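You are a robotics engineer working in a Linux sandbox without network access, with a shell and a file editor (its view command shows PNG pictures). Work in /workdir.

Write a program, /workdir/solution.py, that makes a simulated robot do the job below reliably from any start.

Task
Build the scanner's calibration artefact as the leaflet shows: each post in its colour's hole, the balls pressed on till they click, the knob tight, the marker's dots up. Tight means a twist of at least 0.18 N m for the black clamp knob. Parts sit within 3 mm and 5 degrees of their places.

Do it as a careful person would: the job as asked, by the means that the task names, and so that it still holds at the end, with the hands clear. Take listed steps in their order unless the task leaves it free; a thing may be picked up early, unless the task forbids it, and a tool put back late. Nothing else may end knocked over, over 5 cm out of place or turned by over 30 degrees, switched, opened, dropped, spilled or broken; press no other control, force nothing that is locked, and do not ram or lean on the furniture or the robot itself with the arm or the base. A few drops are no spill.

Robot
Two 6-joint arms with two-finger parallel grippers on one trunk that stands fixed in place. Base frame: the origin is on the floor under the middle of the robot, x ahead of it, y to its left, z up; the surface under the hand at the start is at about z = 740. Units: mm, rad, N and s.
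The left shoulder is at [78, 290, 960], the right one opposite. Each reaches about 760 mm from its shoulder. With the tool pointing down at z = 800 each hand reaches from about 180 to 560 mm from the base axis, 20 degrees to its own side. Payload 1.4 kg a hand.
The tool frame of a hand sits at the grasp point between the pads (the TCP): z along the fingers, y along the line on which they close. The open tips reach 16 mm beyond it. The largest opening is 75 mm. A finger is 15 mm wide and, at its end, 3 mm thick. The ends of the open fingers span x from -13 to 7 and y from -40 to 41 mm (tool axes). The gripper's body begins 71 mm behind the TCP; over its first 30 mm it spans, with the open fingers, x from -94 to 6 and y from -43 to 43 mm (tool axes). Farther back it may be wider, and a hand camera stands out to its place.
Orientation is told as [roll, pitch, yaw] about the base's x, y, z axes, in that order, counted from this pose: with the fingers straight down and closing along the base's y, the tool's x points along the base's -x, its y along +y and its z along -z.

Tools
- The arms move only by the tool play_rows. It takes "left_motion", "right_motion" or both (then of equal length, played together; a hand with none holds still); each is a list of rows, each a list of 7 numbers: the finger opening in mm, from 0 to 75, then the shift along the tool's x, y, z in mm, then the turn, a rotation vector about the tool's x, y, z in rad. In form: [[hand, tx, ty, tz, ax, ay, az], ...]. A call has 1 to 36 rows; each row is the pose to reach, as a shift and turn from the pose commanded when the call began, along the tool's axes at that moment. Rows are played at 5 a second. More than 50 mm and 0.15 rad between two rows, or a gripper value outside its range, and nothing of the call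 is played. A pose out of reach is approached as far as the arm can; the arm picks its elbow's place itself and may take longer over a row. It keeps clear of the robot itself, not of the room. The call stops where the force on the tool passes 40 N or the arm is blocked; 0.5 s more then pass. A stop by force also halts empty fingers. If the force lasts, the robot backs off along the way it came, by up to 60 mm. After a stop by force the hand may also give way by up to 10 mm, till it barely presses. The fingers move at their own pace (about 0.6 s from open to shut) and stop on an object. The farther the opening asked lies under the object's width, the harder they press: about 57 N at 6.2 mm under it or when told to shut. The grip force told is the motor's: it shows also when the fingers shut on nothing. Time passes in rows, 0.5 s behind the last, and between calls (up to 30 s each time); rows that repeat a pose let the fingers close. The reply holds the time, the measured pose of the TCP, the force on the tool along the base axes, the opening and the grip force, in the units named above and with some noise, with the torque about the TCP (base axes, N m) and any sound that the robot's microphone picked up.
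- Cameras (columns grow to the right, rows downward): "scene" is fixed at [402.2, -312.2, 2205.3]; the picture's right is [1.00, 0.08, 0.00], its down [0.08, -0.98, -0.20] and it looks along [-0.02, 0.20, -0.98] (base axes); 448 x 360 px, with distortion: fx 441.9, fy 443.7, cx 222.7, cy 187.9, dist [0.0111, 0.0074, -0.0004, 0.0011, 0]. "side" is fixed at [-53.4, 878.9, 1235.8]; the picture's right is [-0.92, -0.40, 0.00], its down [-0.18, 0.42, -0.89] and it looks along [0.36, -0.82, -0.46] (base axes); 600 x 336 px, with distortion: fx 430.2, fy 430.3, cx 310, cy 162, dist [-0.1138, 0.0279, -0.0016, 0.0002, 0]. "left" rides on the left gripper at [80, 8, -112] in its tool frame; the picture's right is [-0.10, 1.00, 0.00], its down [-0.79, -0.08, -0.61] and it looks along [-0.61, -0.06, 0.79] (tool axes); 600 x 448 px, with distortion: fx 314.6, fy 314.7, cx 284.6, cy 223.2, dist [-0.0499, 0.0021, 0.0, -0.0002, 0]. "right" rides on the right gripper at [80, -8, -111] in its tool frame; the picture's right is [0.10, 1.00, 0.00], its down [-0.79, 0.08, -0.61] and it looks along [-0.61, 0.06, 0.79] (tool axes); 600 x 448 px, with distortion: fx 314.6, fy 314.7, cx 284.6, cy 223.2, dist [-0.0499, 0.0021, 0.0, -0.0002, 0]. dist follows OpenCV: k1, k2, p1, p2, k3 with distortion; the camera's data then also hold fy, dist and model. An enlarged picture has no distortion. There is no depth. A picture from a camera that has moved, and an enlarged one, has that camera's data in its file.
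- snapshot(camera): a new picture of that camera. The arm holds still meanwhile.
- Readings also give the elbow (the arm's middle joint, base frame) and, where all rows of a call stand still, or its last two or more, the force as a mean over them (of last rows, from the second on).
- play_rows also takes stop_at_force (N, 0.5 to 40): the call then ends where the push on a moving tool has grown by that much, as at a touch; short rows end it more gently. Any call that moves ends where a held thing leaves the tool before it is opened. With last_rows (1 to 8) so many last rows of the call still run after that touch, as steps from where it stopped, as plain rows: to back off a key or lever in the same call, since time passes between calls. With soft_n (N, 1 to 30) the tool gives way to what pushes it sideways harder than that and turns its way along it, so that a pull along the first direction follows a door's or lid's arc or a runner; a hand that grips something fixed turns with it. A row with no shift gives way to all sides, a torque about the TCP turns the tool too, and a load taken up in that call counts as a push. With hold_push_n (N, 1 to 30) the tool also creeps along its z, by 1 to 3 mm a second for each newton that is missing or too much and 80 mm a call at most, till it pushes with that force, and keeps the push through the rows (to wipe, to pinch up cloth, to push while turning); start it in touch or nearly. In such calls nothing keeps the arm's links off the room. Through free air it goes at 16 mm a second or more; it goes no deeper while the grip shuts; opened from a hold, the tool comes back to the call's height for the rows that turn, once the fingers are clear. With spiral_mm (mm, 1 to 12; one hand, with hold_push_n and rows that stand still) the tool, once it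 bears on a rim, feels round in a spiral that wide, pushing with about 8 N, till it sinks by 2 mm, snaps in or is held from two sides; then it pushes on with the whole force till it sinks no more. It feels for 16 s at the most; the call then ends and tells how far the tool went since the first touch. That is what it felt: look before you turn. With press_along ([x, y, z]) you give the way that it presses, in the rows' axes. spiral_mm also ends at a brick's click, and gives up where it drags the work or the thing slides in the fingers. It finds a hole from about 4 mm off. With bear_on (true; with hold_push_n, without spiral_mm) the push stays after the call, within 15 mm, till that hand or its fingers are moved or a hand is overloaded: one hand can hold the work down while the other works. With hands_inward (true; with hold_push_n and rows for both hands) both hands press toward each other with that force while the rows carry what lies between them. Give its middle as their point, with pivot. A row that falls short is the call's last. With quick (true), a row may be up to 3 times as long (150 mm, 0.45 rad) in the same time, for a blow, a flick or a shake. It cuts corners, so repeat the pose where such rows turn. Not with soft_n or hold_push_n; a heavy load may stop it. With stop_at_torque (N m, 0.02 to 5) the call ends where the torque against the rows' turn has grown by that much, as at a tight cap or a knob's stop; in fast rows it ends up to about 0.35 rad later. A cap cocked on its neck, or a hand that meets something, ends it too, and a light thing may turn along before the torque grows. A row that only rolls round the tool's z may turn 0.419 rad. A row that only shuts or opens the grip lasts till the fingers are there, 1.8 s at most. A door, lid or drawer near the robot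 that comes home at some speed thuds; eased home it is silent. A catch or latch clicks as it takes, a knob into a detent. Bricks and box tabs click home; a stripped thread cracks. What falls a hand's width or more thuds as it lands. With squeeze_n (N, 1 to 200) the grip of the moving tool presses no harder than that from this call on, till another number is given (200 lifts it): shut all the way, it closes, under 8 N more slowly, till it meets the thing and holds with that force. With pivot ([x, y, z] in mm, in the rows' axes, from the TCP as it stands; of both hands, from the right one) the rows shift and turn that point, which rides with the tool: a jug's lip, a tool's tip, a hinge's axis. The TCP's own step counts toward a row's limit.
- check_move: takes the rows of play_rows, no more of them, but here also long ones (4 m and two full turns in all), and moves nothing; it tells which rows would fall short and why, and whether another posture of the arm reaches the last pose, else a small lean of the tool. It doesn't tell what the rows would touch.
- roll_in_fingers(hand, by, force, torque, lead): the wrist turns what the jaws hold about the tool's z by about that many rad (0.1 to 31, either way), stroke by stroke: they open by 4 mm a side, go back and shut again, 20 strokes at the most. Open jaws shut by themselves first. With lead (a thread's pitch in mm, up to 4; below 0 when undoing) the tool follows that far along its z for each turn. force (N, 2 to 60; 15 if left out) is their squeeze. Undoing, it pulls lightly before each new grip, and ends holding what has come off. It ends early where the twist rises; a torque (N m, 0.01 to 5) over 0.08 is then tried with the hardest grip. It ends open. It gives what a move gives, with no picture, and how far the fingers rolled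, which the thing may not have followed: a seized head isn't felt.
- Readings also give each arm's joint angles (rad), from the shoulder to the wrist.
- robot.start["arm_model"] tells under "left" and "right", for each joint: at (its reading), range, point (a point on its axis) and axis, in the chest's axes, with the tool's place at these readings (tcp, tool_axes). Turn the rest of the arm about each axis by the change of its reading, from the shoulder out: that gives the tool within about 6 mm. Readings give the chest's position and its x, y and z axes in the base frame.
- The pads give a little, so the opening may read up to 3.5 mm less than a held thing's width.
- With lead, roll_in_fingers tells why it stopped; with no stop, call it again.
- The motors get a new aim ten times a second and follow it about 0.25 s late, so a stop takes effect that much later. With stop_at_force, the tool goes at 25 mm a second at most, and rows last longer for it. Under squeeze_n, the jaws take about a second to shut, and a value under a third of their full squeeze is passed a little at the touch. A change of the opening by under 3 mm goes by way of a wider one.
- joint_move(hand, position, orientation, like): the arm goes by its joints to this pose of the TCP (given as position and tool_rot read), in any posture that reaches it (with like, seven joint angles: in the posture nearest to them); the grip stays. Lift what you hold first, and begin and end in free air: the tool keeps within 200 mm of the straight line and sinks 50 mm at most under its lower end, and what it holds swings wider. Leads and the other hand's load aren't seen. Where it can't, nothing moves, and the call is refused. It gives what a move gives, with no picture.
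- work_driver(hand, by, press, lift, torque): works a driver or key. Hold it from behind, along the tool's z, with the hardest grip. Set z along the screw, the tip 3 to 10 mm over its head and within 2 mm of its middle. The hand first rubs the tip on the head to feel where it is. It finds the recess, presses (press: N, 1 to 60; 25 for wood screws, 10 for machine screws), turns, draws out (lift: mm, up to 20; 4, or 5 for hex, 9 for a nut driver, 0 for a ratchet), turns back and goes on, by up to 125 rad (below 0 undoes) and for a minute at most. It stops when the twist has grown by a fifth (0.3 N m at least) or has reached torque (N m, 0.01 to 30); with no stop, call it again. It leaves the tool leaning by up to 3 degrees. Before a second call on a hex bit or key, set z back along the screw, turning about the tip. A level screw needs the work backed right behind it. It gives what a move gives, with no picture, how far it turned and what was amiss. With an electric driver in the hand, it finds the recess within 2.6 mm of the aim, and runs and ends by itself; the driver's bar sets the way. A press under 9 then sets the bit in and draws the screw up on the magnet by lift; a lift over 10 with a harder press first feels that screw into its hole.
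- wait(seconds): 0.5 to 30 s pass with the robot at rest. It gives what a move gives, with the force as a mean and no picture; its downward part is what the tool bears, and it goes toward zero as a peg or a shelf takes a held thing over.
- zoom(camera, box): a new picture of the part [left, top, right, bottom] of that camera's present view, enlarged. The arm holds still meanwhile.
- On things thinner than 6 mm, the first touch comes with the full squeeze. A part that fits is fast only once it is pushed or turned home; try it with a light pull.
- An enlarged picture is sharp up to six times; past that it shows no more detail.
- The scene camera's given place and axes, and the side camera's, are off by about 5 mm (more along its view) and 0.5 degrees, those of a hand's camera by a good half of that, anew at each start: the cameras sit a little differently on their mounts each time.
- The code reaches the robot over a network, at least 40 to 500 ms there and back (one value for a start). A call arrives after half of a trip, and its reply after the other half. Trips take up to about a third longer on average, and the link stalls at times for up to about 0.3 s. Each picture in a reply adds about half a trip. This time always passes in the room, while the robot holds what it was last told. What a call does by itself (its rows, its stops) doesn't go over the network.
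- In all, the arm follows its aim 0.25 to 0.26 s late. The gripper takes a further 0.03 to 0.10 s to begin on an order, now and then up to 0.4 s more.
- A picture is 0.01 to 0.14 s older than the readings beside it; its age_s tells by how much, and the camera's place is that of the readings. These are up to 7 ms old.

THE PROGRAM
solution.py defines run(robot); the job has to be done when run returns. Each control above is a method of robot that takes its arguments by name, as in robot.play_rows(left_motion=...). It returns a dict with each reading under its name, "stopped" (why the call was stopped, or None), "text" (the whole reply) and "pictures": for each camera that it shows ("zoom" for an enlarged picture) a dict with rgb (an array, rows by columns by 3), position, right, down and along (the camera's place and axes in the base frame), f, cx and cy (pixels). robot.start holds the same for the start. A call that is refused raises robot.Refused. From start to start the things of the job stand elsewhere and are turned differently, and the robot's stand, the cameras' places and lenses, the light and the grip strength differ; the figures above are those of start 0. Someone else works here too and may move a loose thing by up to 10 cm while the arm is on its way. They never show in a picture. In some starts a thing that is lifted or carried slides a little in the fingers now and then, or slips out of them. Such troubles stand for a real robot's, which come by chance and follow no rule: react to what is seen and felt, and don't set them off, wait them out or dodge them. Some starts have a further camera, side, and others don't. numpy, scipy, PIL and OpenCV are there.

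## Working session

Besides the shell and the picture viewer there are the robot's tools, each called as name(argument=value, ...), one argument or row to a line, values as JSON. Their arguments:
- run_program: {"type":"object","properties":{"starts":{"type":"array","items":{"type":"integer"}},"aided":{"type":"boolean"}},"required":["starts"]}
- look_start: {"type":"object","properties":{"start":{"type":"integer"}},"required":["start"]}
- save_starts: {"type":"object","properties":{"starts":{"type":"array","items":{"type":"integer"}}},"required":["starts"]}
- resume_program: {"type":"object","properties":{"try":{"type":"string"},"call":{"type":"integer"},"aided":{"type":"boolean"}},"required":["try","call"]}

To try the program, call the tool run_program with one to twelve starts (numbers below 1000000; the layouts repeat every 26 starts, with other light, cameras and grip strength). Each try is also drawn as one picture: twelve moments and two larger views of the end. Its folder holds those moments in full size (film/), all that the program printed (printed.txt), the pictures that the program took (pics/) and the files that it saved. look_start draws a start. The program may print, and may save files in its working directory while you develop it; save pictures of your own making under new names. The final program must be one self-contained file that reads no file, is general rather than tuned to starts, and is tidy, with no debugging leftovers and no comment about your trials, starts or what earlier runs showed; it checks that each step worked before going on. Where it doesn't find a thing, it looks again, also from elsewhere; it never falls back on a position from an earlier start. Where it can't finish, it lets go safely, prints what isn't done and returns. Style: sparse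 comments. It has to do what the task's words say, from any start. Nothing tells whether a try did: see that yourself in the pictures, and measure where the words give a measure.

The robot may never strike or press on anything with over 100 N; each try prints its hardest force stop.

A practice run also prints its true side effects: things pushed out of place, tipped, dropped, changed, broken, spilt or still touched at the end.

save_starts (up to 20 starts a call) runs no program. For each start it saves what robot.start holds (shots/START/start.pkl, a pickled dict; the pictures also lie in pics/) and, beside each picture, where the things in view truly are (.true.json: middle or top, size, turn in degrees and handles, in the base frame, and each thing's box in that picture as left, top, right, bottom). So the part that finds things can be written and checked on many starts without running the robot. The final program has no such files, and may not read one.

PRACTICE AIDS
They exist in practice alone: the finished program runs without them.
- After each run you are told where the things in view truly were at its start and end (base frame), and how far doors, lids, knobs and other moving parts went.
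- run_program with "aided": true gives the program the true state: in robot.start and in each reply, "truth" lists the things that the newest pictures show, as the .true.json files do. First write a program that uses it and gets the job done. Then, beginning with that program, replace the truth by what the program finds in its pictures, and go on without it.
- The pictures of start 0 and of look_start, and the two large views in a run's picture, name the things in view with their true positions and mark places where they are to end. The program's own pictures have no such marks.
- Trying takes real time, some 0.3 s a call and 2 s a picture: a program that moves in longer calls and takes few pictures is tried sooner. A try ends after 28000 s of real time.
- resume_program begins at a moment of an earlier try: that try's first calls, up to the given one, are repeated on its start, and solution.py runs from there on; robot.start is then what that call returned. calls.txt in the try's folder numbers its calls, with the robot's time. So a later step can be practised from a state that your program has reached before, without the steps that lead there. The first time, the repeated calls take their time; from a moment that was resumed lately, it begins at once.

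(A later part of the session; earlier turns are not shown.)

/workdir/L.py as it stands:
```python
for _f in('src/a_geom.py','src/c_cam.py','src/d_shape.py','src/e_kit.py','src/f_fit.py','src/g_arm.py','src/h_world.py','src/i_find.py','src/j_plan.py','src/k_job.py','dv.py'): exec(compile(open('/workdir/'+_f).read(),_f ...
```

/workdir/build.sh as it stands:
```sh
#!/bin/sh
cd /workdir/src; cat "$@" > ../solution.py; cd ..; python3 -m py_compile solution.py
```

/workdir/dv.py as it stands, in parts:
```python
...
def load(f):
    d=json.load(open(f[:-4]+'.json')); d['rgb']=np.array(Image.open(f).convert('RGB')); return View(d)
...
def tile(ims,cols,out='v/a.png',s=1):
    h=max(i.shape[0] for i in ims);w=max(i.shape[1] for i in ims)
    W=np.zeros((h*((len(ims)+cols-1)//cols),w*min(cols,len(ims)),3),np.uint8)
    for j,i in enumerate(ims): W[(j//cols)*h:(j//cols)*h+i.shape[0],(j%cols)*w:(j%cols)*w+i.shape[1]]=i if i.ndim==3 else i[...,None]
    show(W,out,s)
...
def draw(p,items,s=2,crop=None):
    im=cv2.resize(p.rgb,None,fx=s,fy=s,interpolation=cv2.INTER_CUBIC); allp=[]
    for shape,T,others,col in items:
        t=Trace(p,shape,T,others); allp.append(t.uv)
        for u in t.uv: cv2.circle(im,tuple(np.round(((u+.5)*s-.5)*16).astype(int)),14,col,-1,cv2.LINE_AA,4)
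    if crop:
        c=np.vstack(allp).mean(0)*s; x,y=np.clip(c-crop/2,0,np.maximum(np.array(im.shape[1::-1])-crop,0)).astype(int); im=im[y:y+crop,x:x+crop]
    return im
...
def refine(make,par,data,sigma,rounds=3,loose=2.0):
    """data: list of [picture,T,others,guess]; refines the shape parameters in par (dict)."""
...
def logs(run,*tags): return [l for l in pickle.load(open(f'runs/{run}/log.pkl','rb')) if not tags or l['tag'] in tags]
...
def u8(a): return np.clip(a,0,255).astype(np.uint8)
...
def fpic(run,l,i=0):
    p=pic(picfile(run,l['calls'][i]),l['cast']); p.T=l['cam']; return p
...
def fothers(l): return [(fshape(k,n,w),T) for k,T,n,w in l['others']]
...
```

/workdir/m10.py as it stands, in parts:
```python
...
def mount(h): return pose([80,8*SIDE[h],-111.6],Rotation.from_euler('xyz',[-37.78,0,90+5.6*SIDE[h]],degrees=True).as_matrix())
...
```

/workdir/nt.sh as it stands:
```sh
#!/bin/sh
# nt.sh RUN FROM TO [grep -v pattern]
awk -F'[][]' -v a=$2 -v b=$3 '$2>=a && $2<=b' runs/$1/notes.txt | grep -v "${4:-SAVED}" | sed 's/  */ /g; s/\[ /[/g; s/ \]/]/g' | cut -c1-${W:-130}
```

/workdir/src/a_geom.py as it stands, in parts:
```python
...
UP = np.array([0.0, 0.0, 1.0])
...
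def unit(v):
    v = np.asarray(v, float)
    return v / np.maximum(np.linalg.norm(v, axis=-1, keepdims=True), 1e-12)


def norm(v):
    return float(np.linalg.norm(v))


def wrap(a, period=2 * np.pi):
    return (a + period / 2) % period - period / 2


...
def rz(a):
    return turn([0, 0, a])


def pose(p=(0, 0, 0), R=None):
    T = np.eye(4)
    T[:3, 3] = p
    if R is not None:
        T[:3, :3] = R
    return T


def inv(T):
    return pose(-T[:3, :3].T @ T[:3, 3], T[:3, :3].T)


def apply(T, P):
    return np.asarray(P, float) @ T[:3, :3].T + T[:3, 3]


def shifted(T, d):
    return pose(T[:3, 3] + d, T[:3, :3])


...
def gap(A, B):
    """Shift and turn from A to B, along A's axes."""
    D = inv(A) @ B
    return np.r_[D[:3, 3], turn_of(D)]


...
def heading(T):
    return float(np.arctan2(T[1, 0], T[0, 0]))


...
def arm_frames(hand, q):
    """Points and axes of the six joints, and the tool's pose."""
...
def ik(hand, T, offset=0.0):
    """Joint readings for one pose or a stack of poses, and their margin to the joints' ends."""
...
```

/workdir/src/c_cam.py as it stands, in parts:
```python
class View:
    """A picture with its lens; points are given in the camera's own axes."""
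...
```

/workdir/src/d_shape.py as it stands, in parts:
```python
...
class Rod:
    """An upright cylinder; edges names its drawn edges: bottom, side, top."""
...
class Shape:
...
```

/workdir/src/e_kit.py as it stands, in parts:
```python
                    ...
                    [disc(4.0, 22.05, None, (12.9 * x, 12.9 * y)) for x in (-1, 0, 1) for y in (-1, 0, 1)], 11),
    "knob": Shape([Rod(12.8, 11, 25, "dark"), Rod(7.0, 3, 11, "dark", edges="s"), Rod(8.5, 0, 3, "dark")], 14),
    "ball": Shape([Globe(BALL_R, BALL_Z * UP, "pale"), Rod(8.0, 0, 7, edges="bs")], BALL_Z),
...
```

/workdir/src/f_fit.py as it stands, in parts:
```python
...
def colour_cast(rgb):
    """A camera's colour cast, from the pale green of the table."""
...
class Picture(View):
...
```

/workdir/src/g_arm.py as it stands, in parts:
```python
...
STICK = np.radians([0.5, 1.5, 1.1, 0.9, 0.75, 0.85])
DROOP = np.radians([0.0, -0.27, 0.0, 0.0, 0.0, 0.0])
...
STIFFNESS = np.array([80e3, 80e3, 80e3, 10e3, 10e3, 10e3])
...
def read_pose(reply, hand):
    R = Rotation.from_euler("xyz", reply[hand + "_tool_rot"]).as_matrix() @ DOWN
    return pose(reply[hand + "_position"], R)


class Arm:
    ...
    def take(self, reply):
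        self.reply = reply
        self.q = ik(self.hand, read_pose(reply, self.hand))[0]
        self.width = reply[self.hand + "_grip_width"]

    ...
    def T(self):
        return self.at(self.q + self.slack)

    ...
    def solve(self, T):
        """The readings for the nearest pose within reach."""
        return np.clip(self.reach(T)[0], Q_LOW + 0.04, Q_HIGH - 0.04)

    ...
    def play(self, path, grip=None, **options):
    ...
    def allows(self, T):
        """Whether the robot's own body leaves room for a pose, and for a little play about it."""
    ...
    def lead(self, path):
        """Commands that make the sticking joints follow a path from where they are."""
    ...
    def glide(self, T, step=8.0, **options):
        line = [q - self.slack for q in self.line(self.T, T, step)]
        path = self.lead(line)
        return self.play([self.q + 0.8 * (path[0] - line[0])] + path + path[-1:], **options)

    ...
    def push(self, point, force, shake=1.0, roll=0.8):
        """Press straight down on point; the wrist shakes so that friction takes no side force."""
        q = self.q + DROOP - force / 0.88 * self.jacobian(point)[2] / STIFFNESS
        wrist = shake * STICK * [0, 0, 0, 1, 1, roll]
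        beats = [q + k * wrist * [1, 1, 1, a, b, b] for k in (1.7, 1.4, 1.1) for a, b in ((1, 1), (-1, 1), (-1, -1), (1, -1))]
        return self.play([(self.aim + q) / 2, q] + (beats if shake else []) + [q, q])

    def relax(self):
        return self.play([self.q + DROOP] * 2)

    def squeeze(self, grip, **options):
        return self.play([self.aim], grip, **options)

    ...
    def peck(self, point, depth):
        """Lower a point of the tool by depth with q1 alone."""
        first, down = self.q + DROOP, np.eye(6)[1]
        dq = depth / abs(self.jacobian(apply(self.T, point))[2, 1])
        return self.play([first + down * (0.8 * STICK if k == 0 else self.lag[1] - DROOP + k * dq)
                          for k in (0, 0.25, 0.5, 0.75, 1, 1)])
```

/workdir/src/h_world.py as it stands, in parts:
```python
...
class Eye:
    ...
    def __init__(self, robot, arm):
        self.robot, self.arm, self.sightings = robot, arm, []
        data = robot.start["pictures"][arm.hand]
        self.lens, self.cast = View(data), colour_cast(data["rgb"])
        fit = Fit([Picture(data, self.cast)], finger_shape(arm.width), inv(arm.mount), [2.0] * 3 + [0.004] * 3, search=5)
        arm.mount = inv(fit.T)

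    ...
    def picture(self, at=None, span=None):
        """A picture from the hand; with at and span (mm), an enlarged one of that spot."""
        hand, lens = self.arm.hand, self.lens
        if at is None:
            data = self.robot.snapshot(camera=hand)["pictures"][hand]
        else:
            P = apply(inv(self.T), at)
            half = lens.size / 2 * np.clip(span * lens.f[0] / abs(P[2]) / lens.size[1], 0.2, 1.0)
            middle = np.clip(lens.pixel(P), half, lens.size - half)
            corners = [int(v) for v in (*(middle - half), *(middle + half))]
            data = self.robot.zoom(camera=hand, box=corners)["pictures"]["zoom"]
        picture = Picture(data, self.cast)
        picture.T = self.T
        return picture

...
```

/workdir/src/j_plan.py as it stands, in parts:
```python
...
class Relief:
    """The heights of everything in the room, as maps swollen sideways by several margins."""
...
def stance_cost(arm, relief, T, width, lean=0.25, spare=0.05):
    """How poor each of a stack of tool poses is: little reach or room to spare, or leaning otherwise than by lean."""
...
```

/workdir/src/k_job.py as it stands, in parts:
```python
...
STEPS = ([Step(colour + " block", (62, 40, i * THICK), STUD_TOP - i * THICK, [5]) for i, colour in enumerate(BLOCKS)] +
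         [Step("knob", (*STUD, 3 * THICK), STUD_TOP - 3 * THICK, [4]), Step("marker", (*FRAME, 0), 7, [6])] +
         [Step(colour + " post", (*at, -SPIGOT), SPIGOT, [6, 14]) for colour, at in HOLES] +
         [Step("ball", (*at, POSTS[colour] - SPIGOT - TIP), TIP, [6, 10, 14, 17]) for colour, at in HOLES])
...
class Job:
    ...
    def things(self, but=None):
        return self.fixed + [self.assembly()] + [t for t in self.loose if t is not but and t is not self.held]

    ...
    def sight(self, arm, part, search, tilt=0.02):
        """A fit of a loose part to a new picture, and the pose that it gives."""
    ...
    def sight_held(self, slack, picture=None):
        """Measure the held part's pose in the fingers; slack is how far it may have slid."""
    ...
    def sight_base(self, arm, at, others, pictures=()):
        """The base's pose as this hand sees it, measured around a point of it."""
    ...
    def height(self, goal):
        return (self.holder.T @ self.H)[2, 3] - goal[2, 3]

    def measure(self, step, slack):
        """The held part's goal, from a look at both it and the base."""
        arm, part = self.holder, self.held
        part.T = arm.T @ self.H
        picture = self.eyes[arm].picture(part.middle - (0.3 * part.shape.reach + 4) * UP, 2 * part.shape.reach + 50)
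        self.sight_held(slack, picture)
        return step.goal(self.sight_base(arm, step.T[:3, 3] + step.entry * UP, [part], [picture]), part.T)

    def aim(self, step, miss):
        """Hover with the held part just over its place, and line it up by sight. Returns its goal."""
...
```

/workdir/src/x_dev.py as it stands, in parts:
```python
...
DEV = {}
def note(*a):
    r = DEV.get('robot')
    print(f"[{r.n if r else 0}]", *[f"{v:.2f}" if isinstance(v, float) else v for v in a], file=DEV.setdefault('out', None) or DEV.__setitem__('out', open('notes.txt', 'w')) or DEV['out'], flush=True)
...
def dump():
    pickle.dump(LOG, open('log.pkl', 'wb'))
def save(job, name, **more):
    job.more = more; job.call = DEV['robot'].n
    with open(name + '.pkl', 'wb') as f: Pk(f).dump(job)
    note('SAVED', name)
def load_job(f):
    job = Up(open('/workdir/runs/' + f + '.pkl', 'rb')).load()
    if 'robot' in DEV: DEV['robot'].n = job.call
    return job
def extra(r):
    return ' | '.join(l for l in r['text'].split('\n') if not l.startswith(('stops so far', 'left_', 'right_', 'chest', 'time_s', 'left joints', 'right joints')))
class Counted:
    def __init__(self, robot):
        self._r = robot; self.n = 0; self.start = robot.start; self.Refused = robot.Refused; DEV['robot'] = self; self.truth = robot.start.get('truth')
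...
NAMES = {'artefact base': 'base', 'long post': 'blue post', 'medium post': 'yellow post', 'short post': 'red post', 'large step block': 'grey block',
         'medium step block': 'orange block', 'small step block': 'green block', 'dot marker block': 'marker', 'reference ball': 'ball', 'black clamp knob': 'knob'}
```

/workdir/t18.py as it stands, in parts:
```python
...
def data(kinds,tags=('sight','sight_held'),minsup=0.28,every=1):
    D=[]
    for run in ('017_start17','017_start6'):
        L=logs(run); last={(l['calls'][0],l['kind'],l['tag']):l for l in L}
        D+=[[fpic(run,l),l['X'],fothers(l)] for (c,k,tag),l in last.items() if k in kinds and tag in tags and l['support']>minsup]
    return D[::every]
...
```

View /workdir/v/a.png

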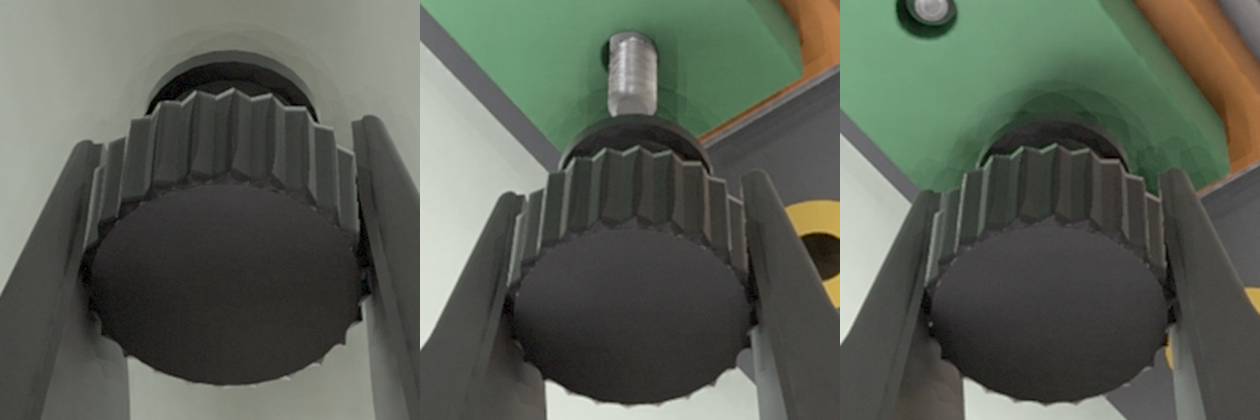

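```bash
cd /workdir && cat > t21.py <<'E'
exec(open('L.py').read())
DEVSTEPS=STEPS
run='018_start17'; L=logs(run); last={(l['calls'][0],l['kind']):l for l in L}
B=[l for (c,k),l in last.items() if k=='knob' and l['support']>0.2]
D=[[fpic(run,l),l['X'],fothers(l)] for l in B]
mk=lambda rt,low,rf: Shape([Rod(12.85,low,24,'dark',edges='bs'),Rod(rt,24,25,'dark',edges='t'),Rod(7,2,low,'dark',edges=''),Rod(rf,0,2,'dark',edges='bs')],14)
for init in (dict(rt=12.2,low=11,rf=9.3),dict(rt=12.0,low=12,rf=9.0)):
    par=refine(mk,init,D,[3]*3+[0.01]*3,4)
sh=mk(**par)
ims=[u8(255*(draw(d[0],[(sh,d[1],d[2],(255,0,255))],1)/255.)**.6) for d in (D[0],D[1],D[2],D[7])]
tile([cv2.resize(i[60:400,130:470],(400,400)) for i in ims[1:]],3)
for l,d in zip(B,D): print(l['calls'][0],(d[0].T@d[1])[:3,3],(d[0].T@l['X'])[:3,3])
E
python3 t21.py
```

```text
0.302 {'rt': 12.47, 'low': 11.83, 'rf': 9.12}
0.362 {'rt': 12.41, 'low': 12.35, 'rf': 8.93}
0.373 {'rt': 12.42, 'low': 12.55, 'rf': 8.9}
0.378 {'rt': 12.42, 'low': 12.69, 'rf': 8.85}
sd [0.03 0.06 0.04]
0.309 {'rt': 12.22, 'low': 12.58, 'rf': 8.83}
0.363 {'rt': 12.27, 'low': 12.8, 'rf': 8.76}
0.37 {'rt': 12.27, 'low': 12.99, 'rf': 8.69}
0.373 {'rt': 12.28, 'low': 13.04, 'rf': 8.67}
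sd [0.03 0.06 0.04]
253 [225.97 -14.81 739.44] [226.08 -15.36 739.11]
256 [224.68 -14.44 741.38] [225.3  -18.69 736.64]
260 [224.51 -14.75 779.27] [225.13 -19.02 774.77]
264 [364.3   40.13 824.51] [366.9   37.38 820.52]
273 [367.95  37.49 823.4 ] [370.69  34.54 819.32]
276 [367.96  36.63 823.65] [370.58  33.72 819.66]
280 [368.98  36.2  823.96] [371.69  33.34 819.96]
284 [368.31  37.06 824.02] [371.09  34.15 819.91]
288 [364.5   40.04 809.59] [366.25  37.62 806.06]
292 [364.82  41.84 810.11] [366.96  39.19 806.22]
```

View /workdir/v/a.png

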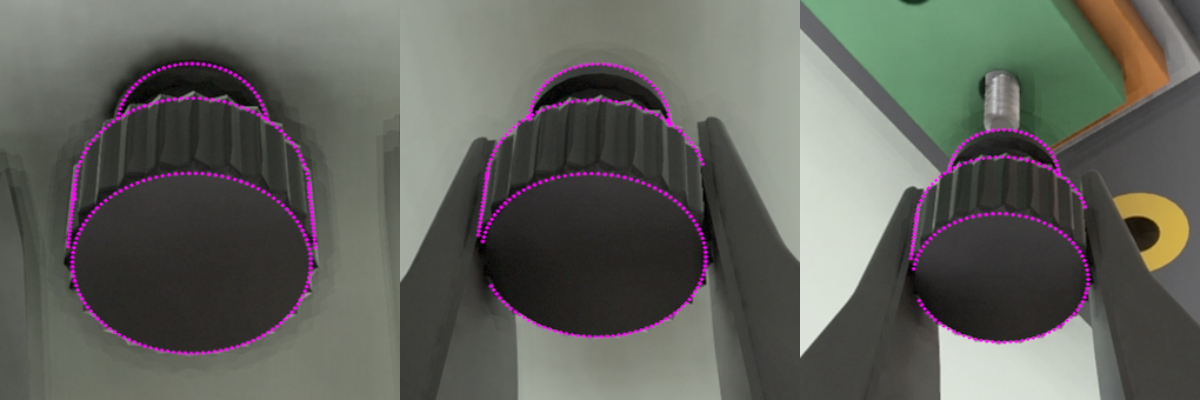

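```bash
cd /workdir && python3 - <<'E'
s=open('src/e_kit.py').read()
s=s.replace('''    "knob": Shape([Rod(12.8, 11, 25, "dark"), Rod(7.0, 3, 11, "dark", edges="s"), Rod(8.5, 0, 3, "dark")], 14),''','''    "knob": Shape([Rod(12.85, 12.8, 24, "dark", edges="bs"), Rod(12.35, 24, 25, "dark", edges="t"),
                   Rod(7.0, 2, 12.8, "dark", edges="s"), Rod(8.8, 0, 2, "dark", edges="bs")], 14),''')
open('src/e_kit.py','w').write(s)
s=open('src/x_dev.py').read()
s+='''def tru(name):
    t = [(x['centre'], x.get('yaw'), x.get('tilt')) for x in DEV['robot'].truth or [] if NAMES.get(x['name']) == name]
    return t
'''
open('src/x_dev.py','w').write(s)
E
grep SAVED runs/018_start17/notes.txt
cat > src/e16.py <<'E'

def run(robot):
    robot = Counted(robot)
    try:
        job = load_job('018_start17/held3'); step = STEPS[3]; arm, part = job.holder, job.held
        job.H = shifted(job.H, unit(arm.mount[:3, 3]) * 5); job.sight_held(4); job.sight_held(4)
        def look(tag):
            goal = job.measure(step, 1); note(tag, gap(goal, part.T)[:3], (part.T[:3, 3] - goal[:3, 3]), 'TRUE', tru('knob'), tru('green block')); return goal
        look('START')
        for k in range(4):
            goal = job.aim(step, np.zeros(3)); look('AIMED')
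            arm.peck(job.H[:3, 3], job.height(goal) - step.entry + 9); note('pecked', job.height(goal)); look('PECKED')
            arm.push(apply(arm.T, job.H[:3, 3]), 4, 0); look('PUSHED'); arm.relax()
            save(job, f'on{k}')
            arm.glide(shifted(arm.T, (step.entry + 7 - job.height(goal)) * UP))
    finally:
        dump()
E
./build.sh $(cat lib.txt) e16.py
```

```text
[263] SAVED held3
[293] SAVED on3
```

resume_program(
  try="018_start17",
  call=263,
  aided=true,
)

```text
start 17: the program ran to its end; ended at 642 s after 97 calls; force stops 0; side effects: ca nut is still touched; picture: runs/019_start17/film.png
truly, at the start (base frame, mm): artefact base middle [418.0, 71.0, 775.0], turned 171.0 degrees; long post middle [432.0, 305.0, 796.0], turned -90.0 degrees; medium post middle [432.0, 380.0, 785.0], turned -90.0 degrees; short post middle [565.0, 365.0, 766.0], turned -71.0 degrees; medium post middle [432.0, 230.0, 785.0], turned -90.0 degrees; short post middle [328.0, 418.0, 774.0], turned -84.0 degrees; large step block middle [224.0, 74.0, 746.0], turned 0.0 degrees; medium step block middle [278.0, 491.0, 746.0], turned -14.0 degrees; small step block middle [316.0, -207.0, 754.0], turned 162.0 degrees; dot marker block middle [437.0, -496.0, 751.0], turned -6.0 degrees; reference ball middle [285.0, -115.0, 758.0], turned 83.0 degrees; reference ball middle [191.0, -142.0, 758.0], turned -93.0 degrees; reference ball middle [374.0, -456.0, 758.0], turned -79.0 degrees; reference ball middle [288.0, -434.0, 758.0], turned -116.0 degrees; reference ball middle [526.0, -246.0, 758.0], turned 50.0 degrees; black clamp knob middle [221.0, -11.0, 752.0], turned 7.0 degrees
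truly, at the end (base frame, mm): artefact base middle [418.0, 71.0, 775.0], turned 171.0 degrees; long post middle [432.0, 305.0, 796.0], turned -90.0 degrees; medium post middle [432.0, 380.0, 785.0], turned -90.0 degrees; short post middle [565.0, 365.0, 766.0], turned -71.0 degrees; medium post middle [432.0, 230.0, 785.0], turned -90.0 degrees; short post middle [328.0, 418.0, 774.0], turned -84.0 degrees; large step block middle [351.0, 40.0, 768.0], turned -9.0 degrees; medium step block middle [351.0, 41.0, 780.0], turned -9.0 degrees; small step block middle [350.0, 40.0, 792.0], turned 171.0 degrees; dot marker block middle [437.0, -496.0, 751.0], turned -6.0 degrees; reference ball middle [285.0, -115.0, 758.0], turned 83.0 degrees; reference ball middle [191.0, -142.0, 758.0], turned -93.0 degrees; reference ball middle [374.0, -456.0, 758.0], turned -79.0 degrees; reference ball middle [288.0, -434.0, 758.0], turned -116.0 degrees; reference ball middle [526.0, -246.0, 758.0], turned 50.0 degrees; black clamp knob middle [365.0, 37.0, 833.0], turned 41.0 degrees
```

```bash
cd /workdir; W=200 ./nt.sh 019_start17 0 999 'base\|aim ' | grep -v 'held 0.3'
```

```text
[267] START [-1.81 6.89 25.06] [-5.86 4.68 24.95] TRUE [([356.0, 43.0, 836.0], 43.0, 1)] [([350.0, 40.0, 792.0], 171.0, 0)]
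[268] held 0.41 [0.02 -0.02 0. -0.09 0. 0.]
[272] held 0.40 [-0.01 0.04 0.04 -0.02 -0.01 0.]
[280] AIMED [1.13 -3.23 19.75] [2.53 -1.83 19.8] TRUE [([365.0, 37.0, 831.0], 43.0, 1)] [([350.0, 40.0, 792.0], 171.0, 0)]
[281] pecked 5.01
[283] PECKED [0.66 -0.65 5.07] [0.86 -0.12 5.08] TRUE [([363.0, 39.0, 816.0], 43.0, 0)] [([350.0, 40.0, 792.0], 171.0, 0)]
[286] PUSHED [0.6 -0.69 4.93] [0.83 -0.18 4.95] TRUE [([363.0, 39.0, 816.0], 42.0, 0)] [([350.0, 40.0, 792.0], 171.0, 0)]
[287] SAVED on0
[306] AIMED [0.73 -3.55 17.46] [2.48 -2.35 17.5] TRUE [([364.0, 37.0, 829.0], 42.0, 2)] [([350.0, 40.0, 792.0], 171.0, 0)]
[307] pecked 4.29
[309] PECKED [0.57 -0.74 4.92] [0.86 -0.26 4.93] TRUE [([363.0, 39.0, 816.0], 42.0, 0)] [([350.0, 40.0, 792.0], 171.0, 0)]
[312] PUSHED [0.63 -0.73 4.95] [0.88 -0.2 4.96] TRUE [([363.0, 39.0, 816.0], 42.0, 0)] [([350.0, 40.0, 792.0], 171.0, 0)]
[313] SAVED on1
[327] held 0.40 [-0.02 -0.02 -0.01 0.01 0.04 -0.]
[330] AIMED [0.6 -3.72 20.34] [2.37 -2.53 20.39] TRUE [([364.0, 36.0, 831.0], 42.0, 1)] [([350.0, 40.0, 792.0], 171.0, 0)]
[331] pecked 9.03
[333] PECKED [0.72 -0.76 4.96] [0.96 -0.16 4.97] TRUE [([363.0, 39.0, 816.0], 42.0, 0)] [([350.0, 40.0, 792.0], 171.0, 0)]
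[335] held 0.40 [-0.02 0. -0.02 -0.12 -0.03 0.]
[336] PUSHED [0.7 -0.79 4.88] [0.97 -0.21 4.89] TRUE [([363.0, 39.0, 816.0], 42.0, 0)] [([350.0, 40.0, 792.0], 171.0, 0)]
[337] SAVED on2
[352] AIMED [0.76 -3.26 17.81] [2.26 -2.11 17.86] TRUE [([364.0, 37.0, 829.0], 42.0, 1)] [([350.0, 40.0, 792.0], 171.0, 0)]
[353] pecked 4.90
[355] PECKED [0.71 -0.7 4.96] [0.91 -0.14 4.98] TRUE [([363.0, 39.0, 816.0], 42.0, 0)] [([350.0, 40.0, 792.0], 171.0, 0)]
[358] PUSHED [0.75 -0.89 4.76] [1.07 -0.27 4.78] TRUE [([363.0, 39.0, 816.0], 42.0, 0)] [([350.0, 40.0, 792.0], 171.0, 0)]
[359] SAVED on3
```

```bash
cd /workdir && python3 - <<'E'
s=open('src/e_kit.py').read()
s=s.replace('Rod(12.85, 12.8, 24','Rod(12.92, 12.8, 24').replace('Rod(12.35, 24, 25','Rod(12.42, 24, 25')
open('src/e_kit.py','w').write(s)
s=open('src/h_world.py').read()
s=s.replace('''            data = self.robot.snapshot(camera=hand)["pictures"][hand]
''','''            reply = self.robot.snapshot(camera=hand)
''').replace('''            data = self.robot.zoom(camera=hand, box=corners)["pictures"]["zoom"]
        picture = Picture(data, self.cast)
''','''            reply = self.robot.zoom(camera=hand, box=corners)
        before = self.arm.T  # dev
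        self.arm.take(reply)
        if norm(gap(before, self.arm.T)[:3]) > 0.4: note("CREPT", self.arm.T[:3, 3] - before[:3, 3])  # dev
        picture = Picture(reply["pictures"][hand if at is None else "zoom"], self.cast)
''')
open('src/h_world.py','w').write(s)
E
cat > src/e17.py <<'E'

def run(robot):
    robot = Counted(robot)
    try:
        job = load_job('019_start17/on3'); step = STEPS[3]; arm, part = job.holder, job.held
        for k in range(8):
            r = robot.roll_in_fingers(hand=arm.hand, by=3.14 if k < 2 else 12.56, force=15, torque=0.4, lead=1.0); arm.take(r)
            note('ROLL', r['time_s'], r['left_torque'], r['left_force'], r['left_grip_width'])
            fit, T = job.sight(arm, part, 5); part.T = T; goal = step.goal(job.sight_base(arm, step.T[:3, 3], [part]), T)
            note('KNOB', T[:3, 3] - goal[:3, 3], 'TCP', gap(T, arm.T)[:3], tru('knob'), tru('green block'))
    finally:
        dump()
E
./build.sh $(cat lib.txt) e17.py
```

```text
(no output)
```

resume_program(
  try="019_start17",
  call=359,
  aided=true,
)

```text
start 17: the program crashed; ended at 701 s after 2 calls; force stops 0; side effects: none; picture: runs/020_start17/film.png
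truly, at the start (base frame, mm): artefact base middle [418.0, 71.0, 775.0], turned 171.0 degrees; long post middle [432.0, 305.0, 796.0], turned -90.0 degrees; medium post middle [432.0, 380.0, 785.0], turned -90.0 degrees; short post middle [565.0, 365.0, 766.0], turned -71.0 degrees; medium post middle [432.0, 230.0, 785.0], turned -90.0 degrees; short post middle [328.0, 418.0, 774.0], turned -84.0 degrees; large step block middle [224.0, 74.0, 746.0], turned 0.0 degrees; medium step block middle [278.0, 491.0, 746.0], turned -14.0 degrees; small step block middle [316.0, -207.0, 754.0], turned 162.0 degrees; dot marker block middle [437.0, -496.0, 751.0], turned -6.0 degrees; reference ball middle [285.0, -115.0, 758.0], turned 83.0 degrees; reference ball middle [191.0, -142.0, 758.0], turned -93.0 degrees; reference ball middle [374.0, -456.0, 758.0], turned -79.0 degrees; reference ball middle [288.0, -434.0, 758.0], turned -116.0 degrees; reference ball middle [526.0, -246.0, 758.0], turned 50.0 degrees; black clamp knob middle [221.0, -11.0, 752.0], turned 7.0 degrees
truly, at the end (base frame, mm): artefact base middle [418.0, 71.0, 775.0], turned 171.0 degrees; long post middle [432.0, 305.0, 796.0], turned -90.0 degrees; medium post middle [432.0, 380.0, 785.0], turned -90.0 degrees; short post middle [565.0, 365.0, 766.0], turned -71.0 degrees; medium post middle [432.0, 230.0, 785.0], turned -90.0 degrees; short post middle [328.0, 418.0, 774.0], turned -84.0 degrees; large step block middle [351.0, 40.0, 768.0], turned -9.0 degrees; medium step block middle [351.0, 40.0, 780.0], turned -6.0 degrees; small step block middle [351.0, 41.0, 792.0], turned 172.0 degrees; dot marker block middle [437.0, -496.0, 751.0], turned -6.0 degrees; reference ball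 middle [285.0, -115.0, 758.0], turned 83.0 degrees; reference ball middle [191.0, -142.0, 758.0], turned -93.0 degrees; reference ball middle [374.0, -456.0, 758.0], turned -79.0 degrees; reference ball middle [288.0, -434.0, 758.0], turned -116.0 degrees; reference ball middle [526.0, -246.0, 758.0], turned 50.0 degrees; black clamp knob middle [363.0, 39.0, 816.0], turned -56.0 degrees
Traceback (most recent call last):
  File "solution.py", line 1679, in run
    fit, T = job.sight(arm, part, 5); part.T = T; goal = step.goal(job.sight_base(arm, step.T[:3, 3], [part]), T)
             ~~~~~~~~~^^^^^^^^^^^^^^
  File "solution.py", line 1362, in sight
    picture = eye.picture(part.middle, 2 * (part.shape.reach + search) + 12)
  File "solution.py", line 875, in picture
    self.arm.take(reply)
    ~~~~~~~~~~~~~^^^^^^^
  File "solution.py", line 668, in take
    self.q = ik(self.hand, read_pose(reply, self.hand))[0]
                           ~~~~~~~~~^^^^^^^^^^^^^^^^^^
  File "solution.py", line 653, in read_pose
    R = Rotation.from_euler("xyz", reply[hand + "_tool_rot"]).as_matrix() @ DOWN
                                   ~~~~~^^^^^^^^^^^^^^^^^^^^
KeyError: 'left_tool_rot'
```

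```bash
cd /workdir; W=300 ./nt.sh 020_start17 0 999 'base\|aim \|sight'
```

```text
[360] reply roll_in_fingers fingers rolled: 1.78 | strokes: 4
[360] ROLL 700.30 [0.11, 0.03, 0.04] [1.3, -0.1, 3.4] 75.10
```

```bash
cd /workdir && python3 - <<'E'
s=open('src/h_world.py').read()
a=s.index("        before = self.arm.T  # dev"); b=s.index("        picture.T = self.T")
s=s[:a]+'''        picture = Picture(reply["pictures"][hand if at is None else "zoom"], self.cast)
        before = self.arm.T  # dev
        self.arm.q = ik(hand, picture.T @ self.told)[0]
        if norm(gap(before, self.arm.T)[:3]) > 0.4: note("CREPT", self.arm.T[:3, 3] - before[:3, 3])  # dev
'''+s[b:]
s=s.replace('''        self.lens, self.cast = View(data), colour_cast(data["rgb"])
''','''        self.lens, self.cast = View(data), colour_cast(data["rgb"])
        self.told = inv(self.lens.T) @ read_pose(robot.start, arm.hand)
''')
open('src/h_world.py','w').write(s)
s=open('src/x_dev.py').read()
s=s.replace('''    if 'robot' in DEV: DEV['robot'].n = job.call
''','''    if 'robot' in DEV: DEV['robot'].n = job.call
    for arm, eye in job.eyes.items():
        if not hasattr(eye, 'told'):
            st = pickle.load(open('/workdir/shots/%s/start.pkl' % f.split('/')[0].split('start')[1], 'rb'))
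            eye.told = inv(eye.lens.T) @ read_pose(st, arm.hand)
''')
open('src/x_dev.py','w').write(s)
E
cat > src/e18.py <<'E'

def about(centre, a):
    return pose(centre, rz(a)) @ pose(-centre)
def run(robot):
    robot = Counted(robot)
    try:
        job = load_job('019_start17/on3'); step = STEPS[3]; arm, part = job.holder, job.held
        goal = job.measure(step, 1); centre = goal[:3, 3].copy(); H = job.H
        level = pose(centre + job.height(goal) * UP, goal[:3, :3]) @ inv(H)
        angles = np.radians(np.arange(-240, 241, 6.))
        cost = stance_cost(arm, Relief(job.things()), np.array([about(centre, a) @ level for a in angles]), 50, 0, 0.1)
        labels = ndimage.label(np.isfinite(cost))[0]; span = angles[labels == labels[40]]
        note('span', np.degrees(span[[0, -1]]), [arm.allows(about(centre, a) @ level) for a in span[[0, -1]]])
        def sweep(a, b, drop, press, **o):
            n = int(abs(b - a) / 0.11) + 1
            line = [arm.solve(shifted(about(centre, a + (b - a) * t) @ level, -drop * t * UP)) for t in np.linspace(0, 1, n + 1)[1:]]
            path = [c - press / 0.88 * np.cross(ax, centre - arm.shift - pt)[:, 2] / STIFFNESS for c, (pt, ax, _) in zip(arm.lead(line), [arm_frames(arm.hand, q + arm.offset) for q in line])]
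            return arm.play(path + path[-1:], **o)
        at = 0.0; total = 0
        for k in range(14):
            y0 = heading(arm.T)
            arm.squeeze(0.0, squeeze_n=15)
            w = arm.width
            drop = (at - span[0]) / 6.28
            st = sweep(at, span[0], drop, 2, stop_at_torque=0.2); r = arm.reply
            at = span[0] + wrap(heading(arm.T) - heading(about(centre, span[0]) @ level)); level = shifted(level, -drop * UP)
            note('STROKE', w, st, np.degrees(at), r['time_s'], r['left_torque'], r['left_force'], 'off', (arm.T @ H)[:3, 3] - centre)
            arm.relax(); arm.squeeze(50, squeeze_n=200)
            fit, T = job.sight(arm, part, 5); part.T = T; goal = step.goal(job.sight_base(arm, step.T[:3, 3], [part]), T)
            note('KNOB', T[:3, 3] - goal[:3, 3], tru('knob'), tru('green block'), tru('base'))
            save(job, f'turn{k}', level=level, at=at, span=span, centre=centre)
            if st and k > 3: break
            sweep(at, span[-1], 0, 0); at = span[-1]
            note('BACK', (arm.T @ H)[:3, 3] - (level @ H)[:3, 3])
    finally:
        dump()
E
./build.sh $(cat lib.txt) e18.py
```

```text
(no output)
```

resume_program(
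  try="019_start17",
  call=359,
  aided=true,
)

```text
start 17: the program ran to its end; ended at 917 s after 99 calls; force stops 0; side effects: none; picture: runs/021_start17/film.png
truly, at the start (base frame, mm): artefact base middle [418.0, 71.0, 775.0], turned 171.0 degrees; long post middle [432.0, 305.0, 796.0], turned -90.0 degrees; medium post middle [432.0, 380.0, 785.0], turned -90.0 degrees; short post middle [565.0, 365.0, 766.0], turned -71.0 degrees; medium post middle [432.0, 230.0, 785.0], turned -90.0 degrees; short post middle [328.0, 418.0, 774.0], turned -84.0 degrees; large step block middle [224.0, 74.0, 746.0], turned 0.0 degrees; medium step block middle [278.0, 491.0, 746.0], turned -14.0 degrees; small step block middle [316.0, -207.0, 754.0], turned 162.0 degrees; dot marker block middle [437.0, -496.0, 751.0], turned -6.0 degrees; reference ball middle [285.0, -115.0, 758.0], turned 83.0 degrees; reference ball middle [191.0, -142.0, 758.0], turned -93.0 degrees; reference ball middle [374.0, -456.0, 758.0], turned -79.0 degrees; reference ball middle [288.0, -434.0, 758.0], turned -116.0 degrees; reference ball middle [526.0, -246.0, 758.0], turned 50.0 degrees; black clamp knob middle [221.0, -11.0, 752.0], turned 7.0 degrees
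truly, at the end (base frame, mm): artefact base middle [418.0, 71.0, 775.0], turned 171.0 degrees; long post middle [432.0, 305.0, 796.0], turned -90.0 degrees; medium post middle [432.0, 380.0, 785.0], turned -90.0 degrees; short post middle [565.0, 365.0, 766.0], turned -71.0 degrees; medium post middle [432.0, 230.0, 785.0], turned -90.0 degrees; short post middle [328.0, 418.0, 774.0], turned -84.0 degrees; large step block middle [351.0, 40.0, 768.0], turned -9.0 degrees; medium step block middle [351.0, 41.0, 780.0], turned -9.0 degrees; small step block middle [350.0, 40.0, 792.0], turned 171.0 degrees; dot marker block middle [437.0, -496.0, 751.0], turned -6.0 degrees; reference ball middle [285.0, -115.0, 758.0], turned 83.0 degrees; reference ball middle [191.0, -142.0, 758.0], turned -93.0 degrees; reference ball middle [374.0, -456.0, 758.0], turned -79.0 degrees; reference ball middle [288.0, -434.0, 758.0], turned -116.0 degrees; reference ball middle [526.0, -246.0, 758.0], turned 50.0 degrees; black clamp knob middle [363.0, 39.0, 810.0], turned 30.0 degrees
```

```bash
cd /workdir; W=200 ./nt.sh 021_start17 0 999 'base 0\|aim \|sight\|SAVED'
```

```text
[360] CREPT [0.84 0.31 0.2]
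[360] held 0.38 [0.01 -0.09 -0.25 0.09 0. -0.]
[363] span [-114. 108.] [True, True]
[365] STROKE 25.00 None -113.38 650.10 [-0.25, -0.06, 0.12] [5.3, -3.7, -0.3] off [-3.63 1.78 3.23]
[368] CREPT [1.47 -1.47 0.26]
[369] KNOB [-0.05 -0.34 5.2] [([363.0, 39.0, 816.0], -73.0, 0)] [([350.0, 40.0, 792.0], 171.0, 0)] [([418.0, 71.0, 775.0], 171.0, 0)]
[371] BACK [1.08 -0.04 -0.12]
[374] STROKE 25.50 None -113.28 676.30 [-0.14, -0.03, 0.14] [5.5, -3.7, 0.3] off [-0.61 3.37 4.02]
[377] CREPT [1.46 -1.49 0.25]
[378] KNOB [-0.07 -0.35 4.54] [([363.0, 39.0, 815.0], 64.0, 0)] [([350.0, 40.0, 792.0], 171.0, 0)] [([418.0, 71.0, 775.0], 171.0, 0)]
[380] BACK [1.37 -0.5 0.68]
[383] STROKE 25.50 None -113.56 702.60 [-0.18, -0.01, 0.12] [5.9, -3.5, 0.4] off [-0.07 3.38 3.7]
[386] CREPT [1.63 -1.33 0.22]
[387] KNOB [0.63 -0.15 4.97] [([363.0, 39.0, 815.0], -157.0, 0)] [([350.0, 40.0, 792.0], 171.0, 0)] [([418.0, 71.0, 775.0], 171.0, 0)]
[389] BACK [2.43 -0.55 0.81]
[392] STROKE 25.50 None -113.69 728.10 [-0.08, -0.01, 0.11] [4.4, -4.5, 1.4] off [-0.63 3.45 2.33]
[395] CREPT [1.62 -1.13 0.19]
[396] KNOB [0.31 -0.27 3.98] [([363.0, 39.0, 814.0], -18.0, 0)] [([350.0, 40.0, 792.0], 171.0, 0)] [([418.0, 71.0, 775.0], 171.0, 0)]
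[398] BACK [1.4 1.18 0.82]
[401] STROKE 25.20 None -113.41 753.00 [-0.07, 0.03, 0.12] [6.0, -5.1, 1.4] off [-1.63 2.73 2.03]
[404] CREPT [1.74 -1.03 0.28]
[405] KNOB [0.04 -0.36 2.92] [([363.0, 39.0, 814.0], 125.0, 0)] [([350.0, 40.0, 792.0], 171.0, 0)] [([418.0, 71.0, 775.0], 171.0, 0)]
[407] BACK [1.12 -0.46 1.35]
[410] STROKE 25.20 None -113.58 778.70 [-0.09, 0.01, 0.09] [6.1, -4.7, 1.1] off [-0.04 3.54 2.48]
[413] CREPT [1.63 -1.25 0.45]
[414] KNOB [0.07 -0.47 2.29] [([363.0, 39.0, 813.0], -95.0, 0)] [([350.0, 40.0, 792.0], 171.0, 0)] [([418.0, 71.0, 775.0], 171.0, 0)]
[416] BACK [1.49 0.56 1.37]
[419] STROKE 25.20 None -113.47 805.50 [-0.17, -0.08, 0.12] [4.8, -2.4, -0.4] off [-1.12 3.58 1.35]
[422] CREPT [1.44 -1.07 0.29]
[423] KNOB [-0.22 -0.67 1.33] [([363.0, 39.0, 812.0], 43.0, 0)] [([350.0, 40.0, 792.0], 171.0, 0)] [([418.0, 71.0, 775.0], 171.0, 0)]
[425] BACK [1.34 0.36 0.22]
[428] STROKE 25.20 None -113.08 832.30 [-0.18, -0.02, 0.07] [4.7, -4.0, 0.3] off [-1.1 2.98 0.56]
[431] CREPT [1.54 -1.16 -0.22]
[432] KNOB [-0.19 -0.46 0.84] [([363.0, 39.0, 812.0], -178.0, 0)] [([350.0, 40.0, 792.0], 171.0, 0)] [([418.0, 71.0, 775.0], 171.0, 0)]
[434] BACK [0.87 1.26 0.93]
[437] STROKE 25.10 None -113.59 859.80 [-0.07, 0.08, 0.14] [6.2, -5.3, 0.9] off [-1.47 2.71 -0.22]
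[440] CREPT [1.41 -0.97 0.34]
[441] KNOB [0.31 -0.16 0.44] [([363.0, 39.0, 811.0], -39.0, 0)] [([350.0, 40.0, 792.0], 171.0, 0)] [([418.0, 71.0, 775.0], 171.0, 0)]
[443] BACK [-0.57 1.3 1.24]
[446] STROKE 25.00 None -113.31 885.80 [-0.17, 0.0, 0.13] [5.0, -4.0, 1.2] off [-0.61 3.1 -0.34]
[449] CREPT [1.59 -1.19 0.24]
[450] KNOB [0.27 -0.33 -0.02] [([363.0, 39.0, 811.0], 103.0, 0)] [([350.0, 40.0, 792.0], 171.0, 0)] [([418.0, 71.0, 775.0], 171.0, 0)]
[452] BACK [1. 0.8 1.17]
[454] reply play_rows stopped in row 26 (left hand): the held thing left the tool; the commanded pose is now the measured one
[454] STROKE 25.20 stopped in row 26 (left hand): the held thing left the tool; the commanded pose is now the measured one -44.73 913.30 [-0.01, 0.08, -0.12] [-1.5, 1.9, -1.6] off [1.77 -15.43 -4.61]
[457] CREPT [1.4 -0.15 0.51]
[458] KNOB [0.53 -0.95 -1.6] [([363.0, 39.0, 810.0], 30.0, 0)] [([350.0, 40.0, 792.0], 171.0, 0)] [([418.0, 71.0, 775.0], 171.0, 0)]
```

```bash
cd /workdir && cat > src/e19.py <<'E'

def about(centre, a):
    return pose(centre, rz(a)) @ pose(-centre)
def run(robot):
    robot = Counted(robot)
    try:
        job = load_job('021_start17/turn9'); step = STEPS[3]; arm, part = job.holder, job.held
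        level, at, span, centre = (job.more[k] for k in ('level', 'at', 'span', 'centre')); H = job.H
        def sweep(a, b, pace=0.11, **o):
            n = int(abs(b - a) / pace) + 1
            path = arm.lead([arm.solve(about(centre, a + (b - a) * t) @ level) for t in np.linspace(0, 1, n + 1)[1:]])
            return arm.play(path + path[-1:], **o)
        sweep(at, span[-1]); at = span[-1]
        arm.squeeze(0.0); note('grip', arm.width, arm.reply['left_grasp_force'])
        for k in range(26):
            d = np.radians(30 if k == 0 else 8 if k < 4 else 3)
            path = [arm.solve(about(centre, at - d * t) @ level) for t in (0.33, 0.66, 1, 1, 1)]
            st = arm.play([q + DROOP + np.sign(path[-1] - arm.solve(about(centre, at) @ level)) * STICK for q in path]); at -= d; r = arm.reply
            job.eyes[arm].picture()
            note('T', f'{np.degrees(at):.0f}', f'{np.degrees(wrap(heading(arm.T) - heading(level))):.1f}', 'lag', f'{np.degrees(arm.aim - arm.q)[5]:.1f}', r['left_torque'][2], ((arm.T @ H)[:3, 3] - centre).round(0), tru('knob')[0][1], [t[1] for k in ('green block', 'base') for t in tru(k)], st or '')
            if st or abs(r['left_torque'][2]) > 1.0: break
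        arm.relax(); arm.squeeze(50)
    finally:
        dump()
E
./build.sh $(cat lib.txt) e19.py; grep "SAVED turn9" runs/021_start17/notes.txt
```

```text
[450] SAVED turn9
```

resume_program(
  try="021_start17",
  call=450,
  aided=true,
)

```text
start 17: the program ran to its end; ended at 962 s after 57 calls; force stops 0; side effects: none; picture: runs/022_start17/film.png
truly, at the start (base frame, mm): artefact base middle [418.0, 71.0, 775.0], turned 171.0 degrees; long post middle [432.0, 305.0, 796.0], turned -90.0 degrees; medium post middle [432.0, 380.0, 785.0], turned -90.0 degrees; short post middle [565.0, 365.0, 766.0], turned -71.0 degrees; medium post middle [432.0, 230.0, 785.0], turned -90.0 degrees; short post middle [328.0, 418.0, 774.0], turned -84.0 degrees; large step block middle [224.0, 74.0, 746.0], turned 0.0 degrees; medium step block middle [278.0, 491.0, 746.0], turned -14.0 degrees; small step block middle [316.0, -207.0, 754.0], turned 162.0 degrees; dot marker block middle [437.0, -496.0, 751.0], turned -6.0 degrees; reference ball middle [285.0, -115.0, 758.0], turned 83.0 degrees; reference ball middle [191.0, -142.0, 758.0], turned -93.0 degrees; reference ball middle [374.0, -456.0, 758.0], turned -79.0 degrees; reference ball middle [288.0, -434.0, 758.0], turned -116.0 degrees; reference ball middle [526.0, -246.0, 758.0], turned 50.0 degrees; black clamp knob middle [221.0, -11.0, 752.0], turned 7.0 degrees
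truly, at the end (base frame, mm): artefact base middle [418.0, 71.0, 775.0], turned 171.0 degrees; long post middle [432.0, 305.0, 796.0], turned -90.0 degrees; medium post middle [432.0, 380.0, 785.0], turned -90.0 degrees; short post middle [565.0, 365.0, 766.0], turned -71.0 degrees; medium post middle [432.0, 230.0, 785.0], turned -90.0 degrees; short post middle [328.0, 418.0, 774.0], turned -84.0 degrees; large step block middle [351.0, 40.0, 768.0], turned -9.0 degrees; medium step block middle [351.0, 41.0, 780.0], turned -9.0 degrees; small step block middle [350.0, 40.0, 792.0], turned 171.0 degrees; dot marker block middle [437.0, -496.0, 751.0], turned -6.0 degrees; reference ball middle [285.0, -115.0, 758.0], turned 83.0 degrees; reference ball middle [191.0, -142.0, 758.0], turned -93.0 degrees; reference ball middle [374.0, -456.0, 758.0], turned -79.0 degrees; reference ball middle [288.0, -434.0, 758.0], turned -116.0 degrees; reference ball middle [526.0, -246.0, 758.0], turned 50.0 degrees; black clamp knob middle [363.0, 39.0, 810.0], turned -7.0 degrees
```

```bash
cd /workdir; W=200 ./nt.sh 022_start17 0 999 'base 0\|aim \|sight\|SAVED\|CREPT'
```

```text
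[453] grip 24.40 55.10
[455] T 78 78.1 lag -1.1 0.14 [-2. 2. -0.] 74.00 [171.0, 171.0] 
[457] T 70 70.2 lag -1.3 0.20 [-3. 1. -0.] 66.00 [171.0, 171.0] 
[459] T 62 62.1 lag -1.1 0.18 [-3. 1. -0.] 58.00 [171.0, 171.0] 
[461] T 54 54.3 lag -1.2 0.21 [-2. 2. 0.] 50.00 [171.0, 171.0] 
[463] T 51 51.7 lag -1.7 0.20 [-2. 1. -0.] 47.00 [171.0, 171.0] 
[465] T 48 48.6 lag -1.5 0.24 [-2. 2. 0.] 44.00 [171.0, 171.0] 
[467] T 45 45.5 lag -1.4 0.20 [-2. 2. 0.] 41.00 [171.0, 171.0] 
[469] T 42 42.4 lag -1.3 0.26 [-2. 2. -0.] 38.00 [171.0, 171.0] 
[471] T 39 39.9 lag -1.7 0.30 [-2. 2. 0.] 35.00 [171.0, 171.0] 
[473] T 36 37.6 lag -2.2 0.30 [-2. 3. -0.] 33.00 [171.0, 171.0] 
[475] T 33 34.2 lag -1.8 0.30 [-1. 3. 0.] 30.00 [171.0, 171.0] 
[477] T 30 31.7 lag -2.3 0.37 [-1. 3. 0.] 27.00 [171.0, 171.0] 
[479] T 27 29.1 lag -2.6 0.34 [-1. 3. 0.] 25.00 [171.0, 171.0] 
[481] T 24 25.9 lag -2.5 0.41 [-1. 3. 0.] 22.00 [171.0, 171.0] 
[483] T 21 23.2 lag -2.8 0.44 [-1. 3. 0.] 19.00 [171.0, 171.0] 
[485] T 18 20.5 lag -3.0 0.46 [-1. 3. 0.] 16.00 [171.0, 171.0] 
[487] T 15 17.6 lag -3.1 0.55 [-1. 3. 0.] 14.00 [171.0, 171.0] 
[489] T 12 15.1 lag -3.5 0.56 [-1. 3. 0.] 11.00 [171.0, 171.0] 
[491] T 9 12.2 lag -3.7 0.55 [-1. 3. -0.] 9.00 [171.0, 171.0] 
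[493] T 6 9.6 lag -4.0 0.60 [-1. 3. 0.] 6.00 [171.0, 171.0] 
[495] T 3 6.9 lag -4.3 0.65 [-1. 3. 0.] 4.00 [171.0, 171.0] 
[497] T 0 4.0 lag -4.3 0.69 [-1. 3. 0.] 1.00 [171.0, 171.0] 
[499] T -3 1.3 lag -4.6 0.73 [-0. 3. 0.] -1.00 [171.0, 171.0] 
[501] T -6 -1.4 lag -4.9 0.80 [-0. 3. 0.] -4.00 [171.0, 171.0] 
[503] T -9 -4.3 lag -4.9 0.83 [-1. 3. 0.] -5.00 [171.0, 171.0] 
[505] T -12 -7.0 lag -5.2 0.85 [-1. 3. 0.] -7.00 [171.0, 171.0] 
```

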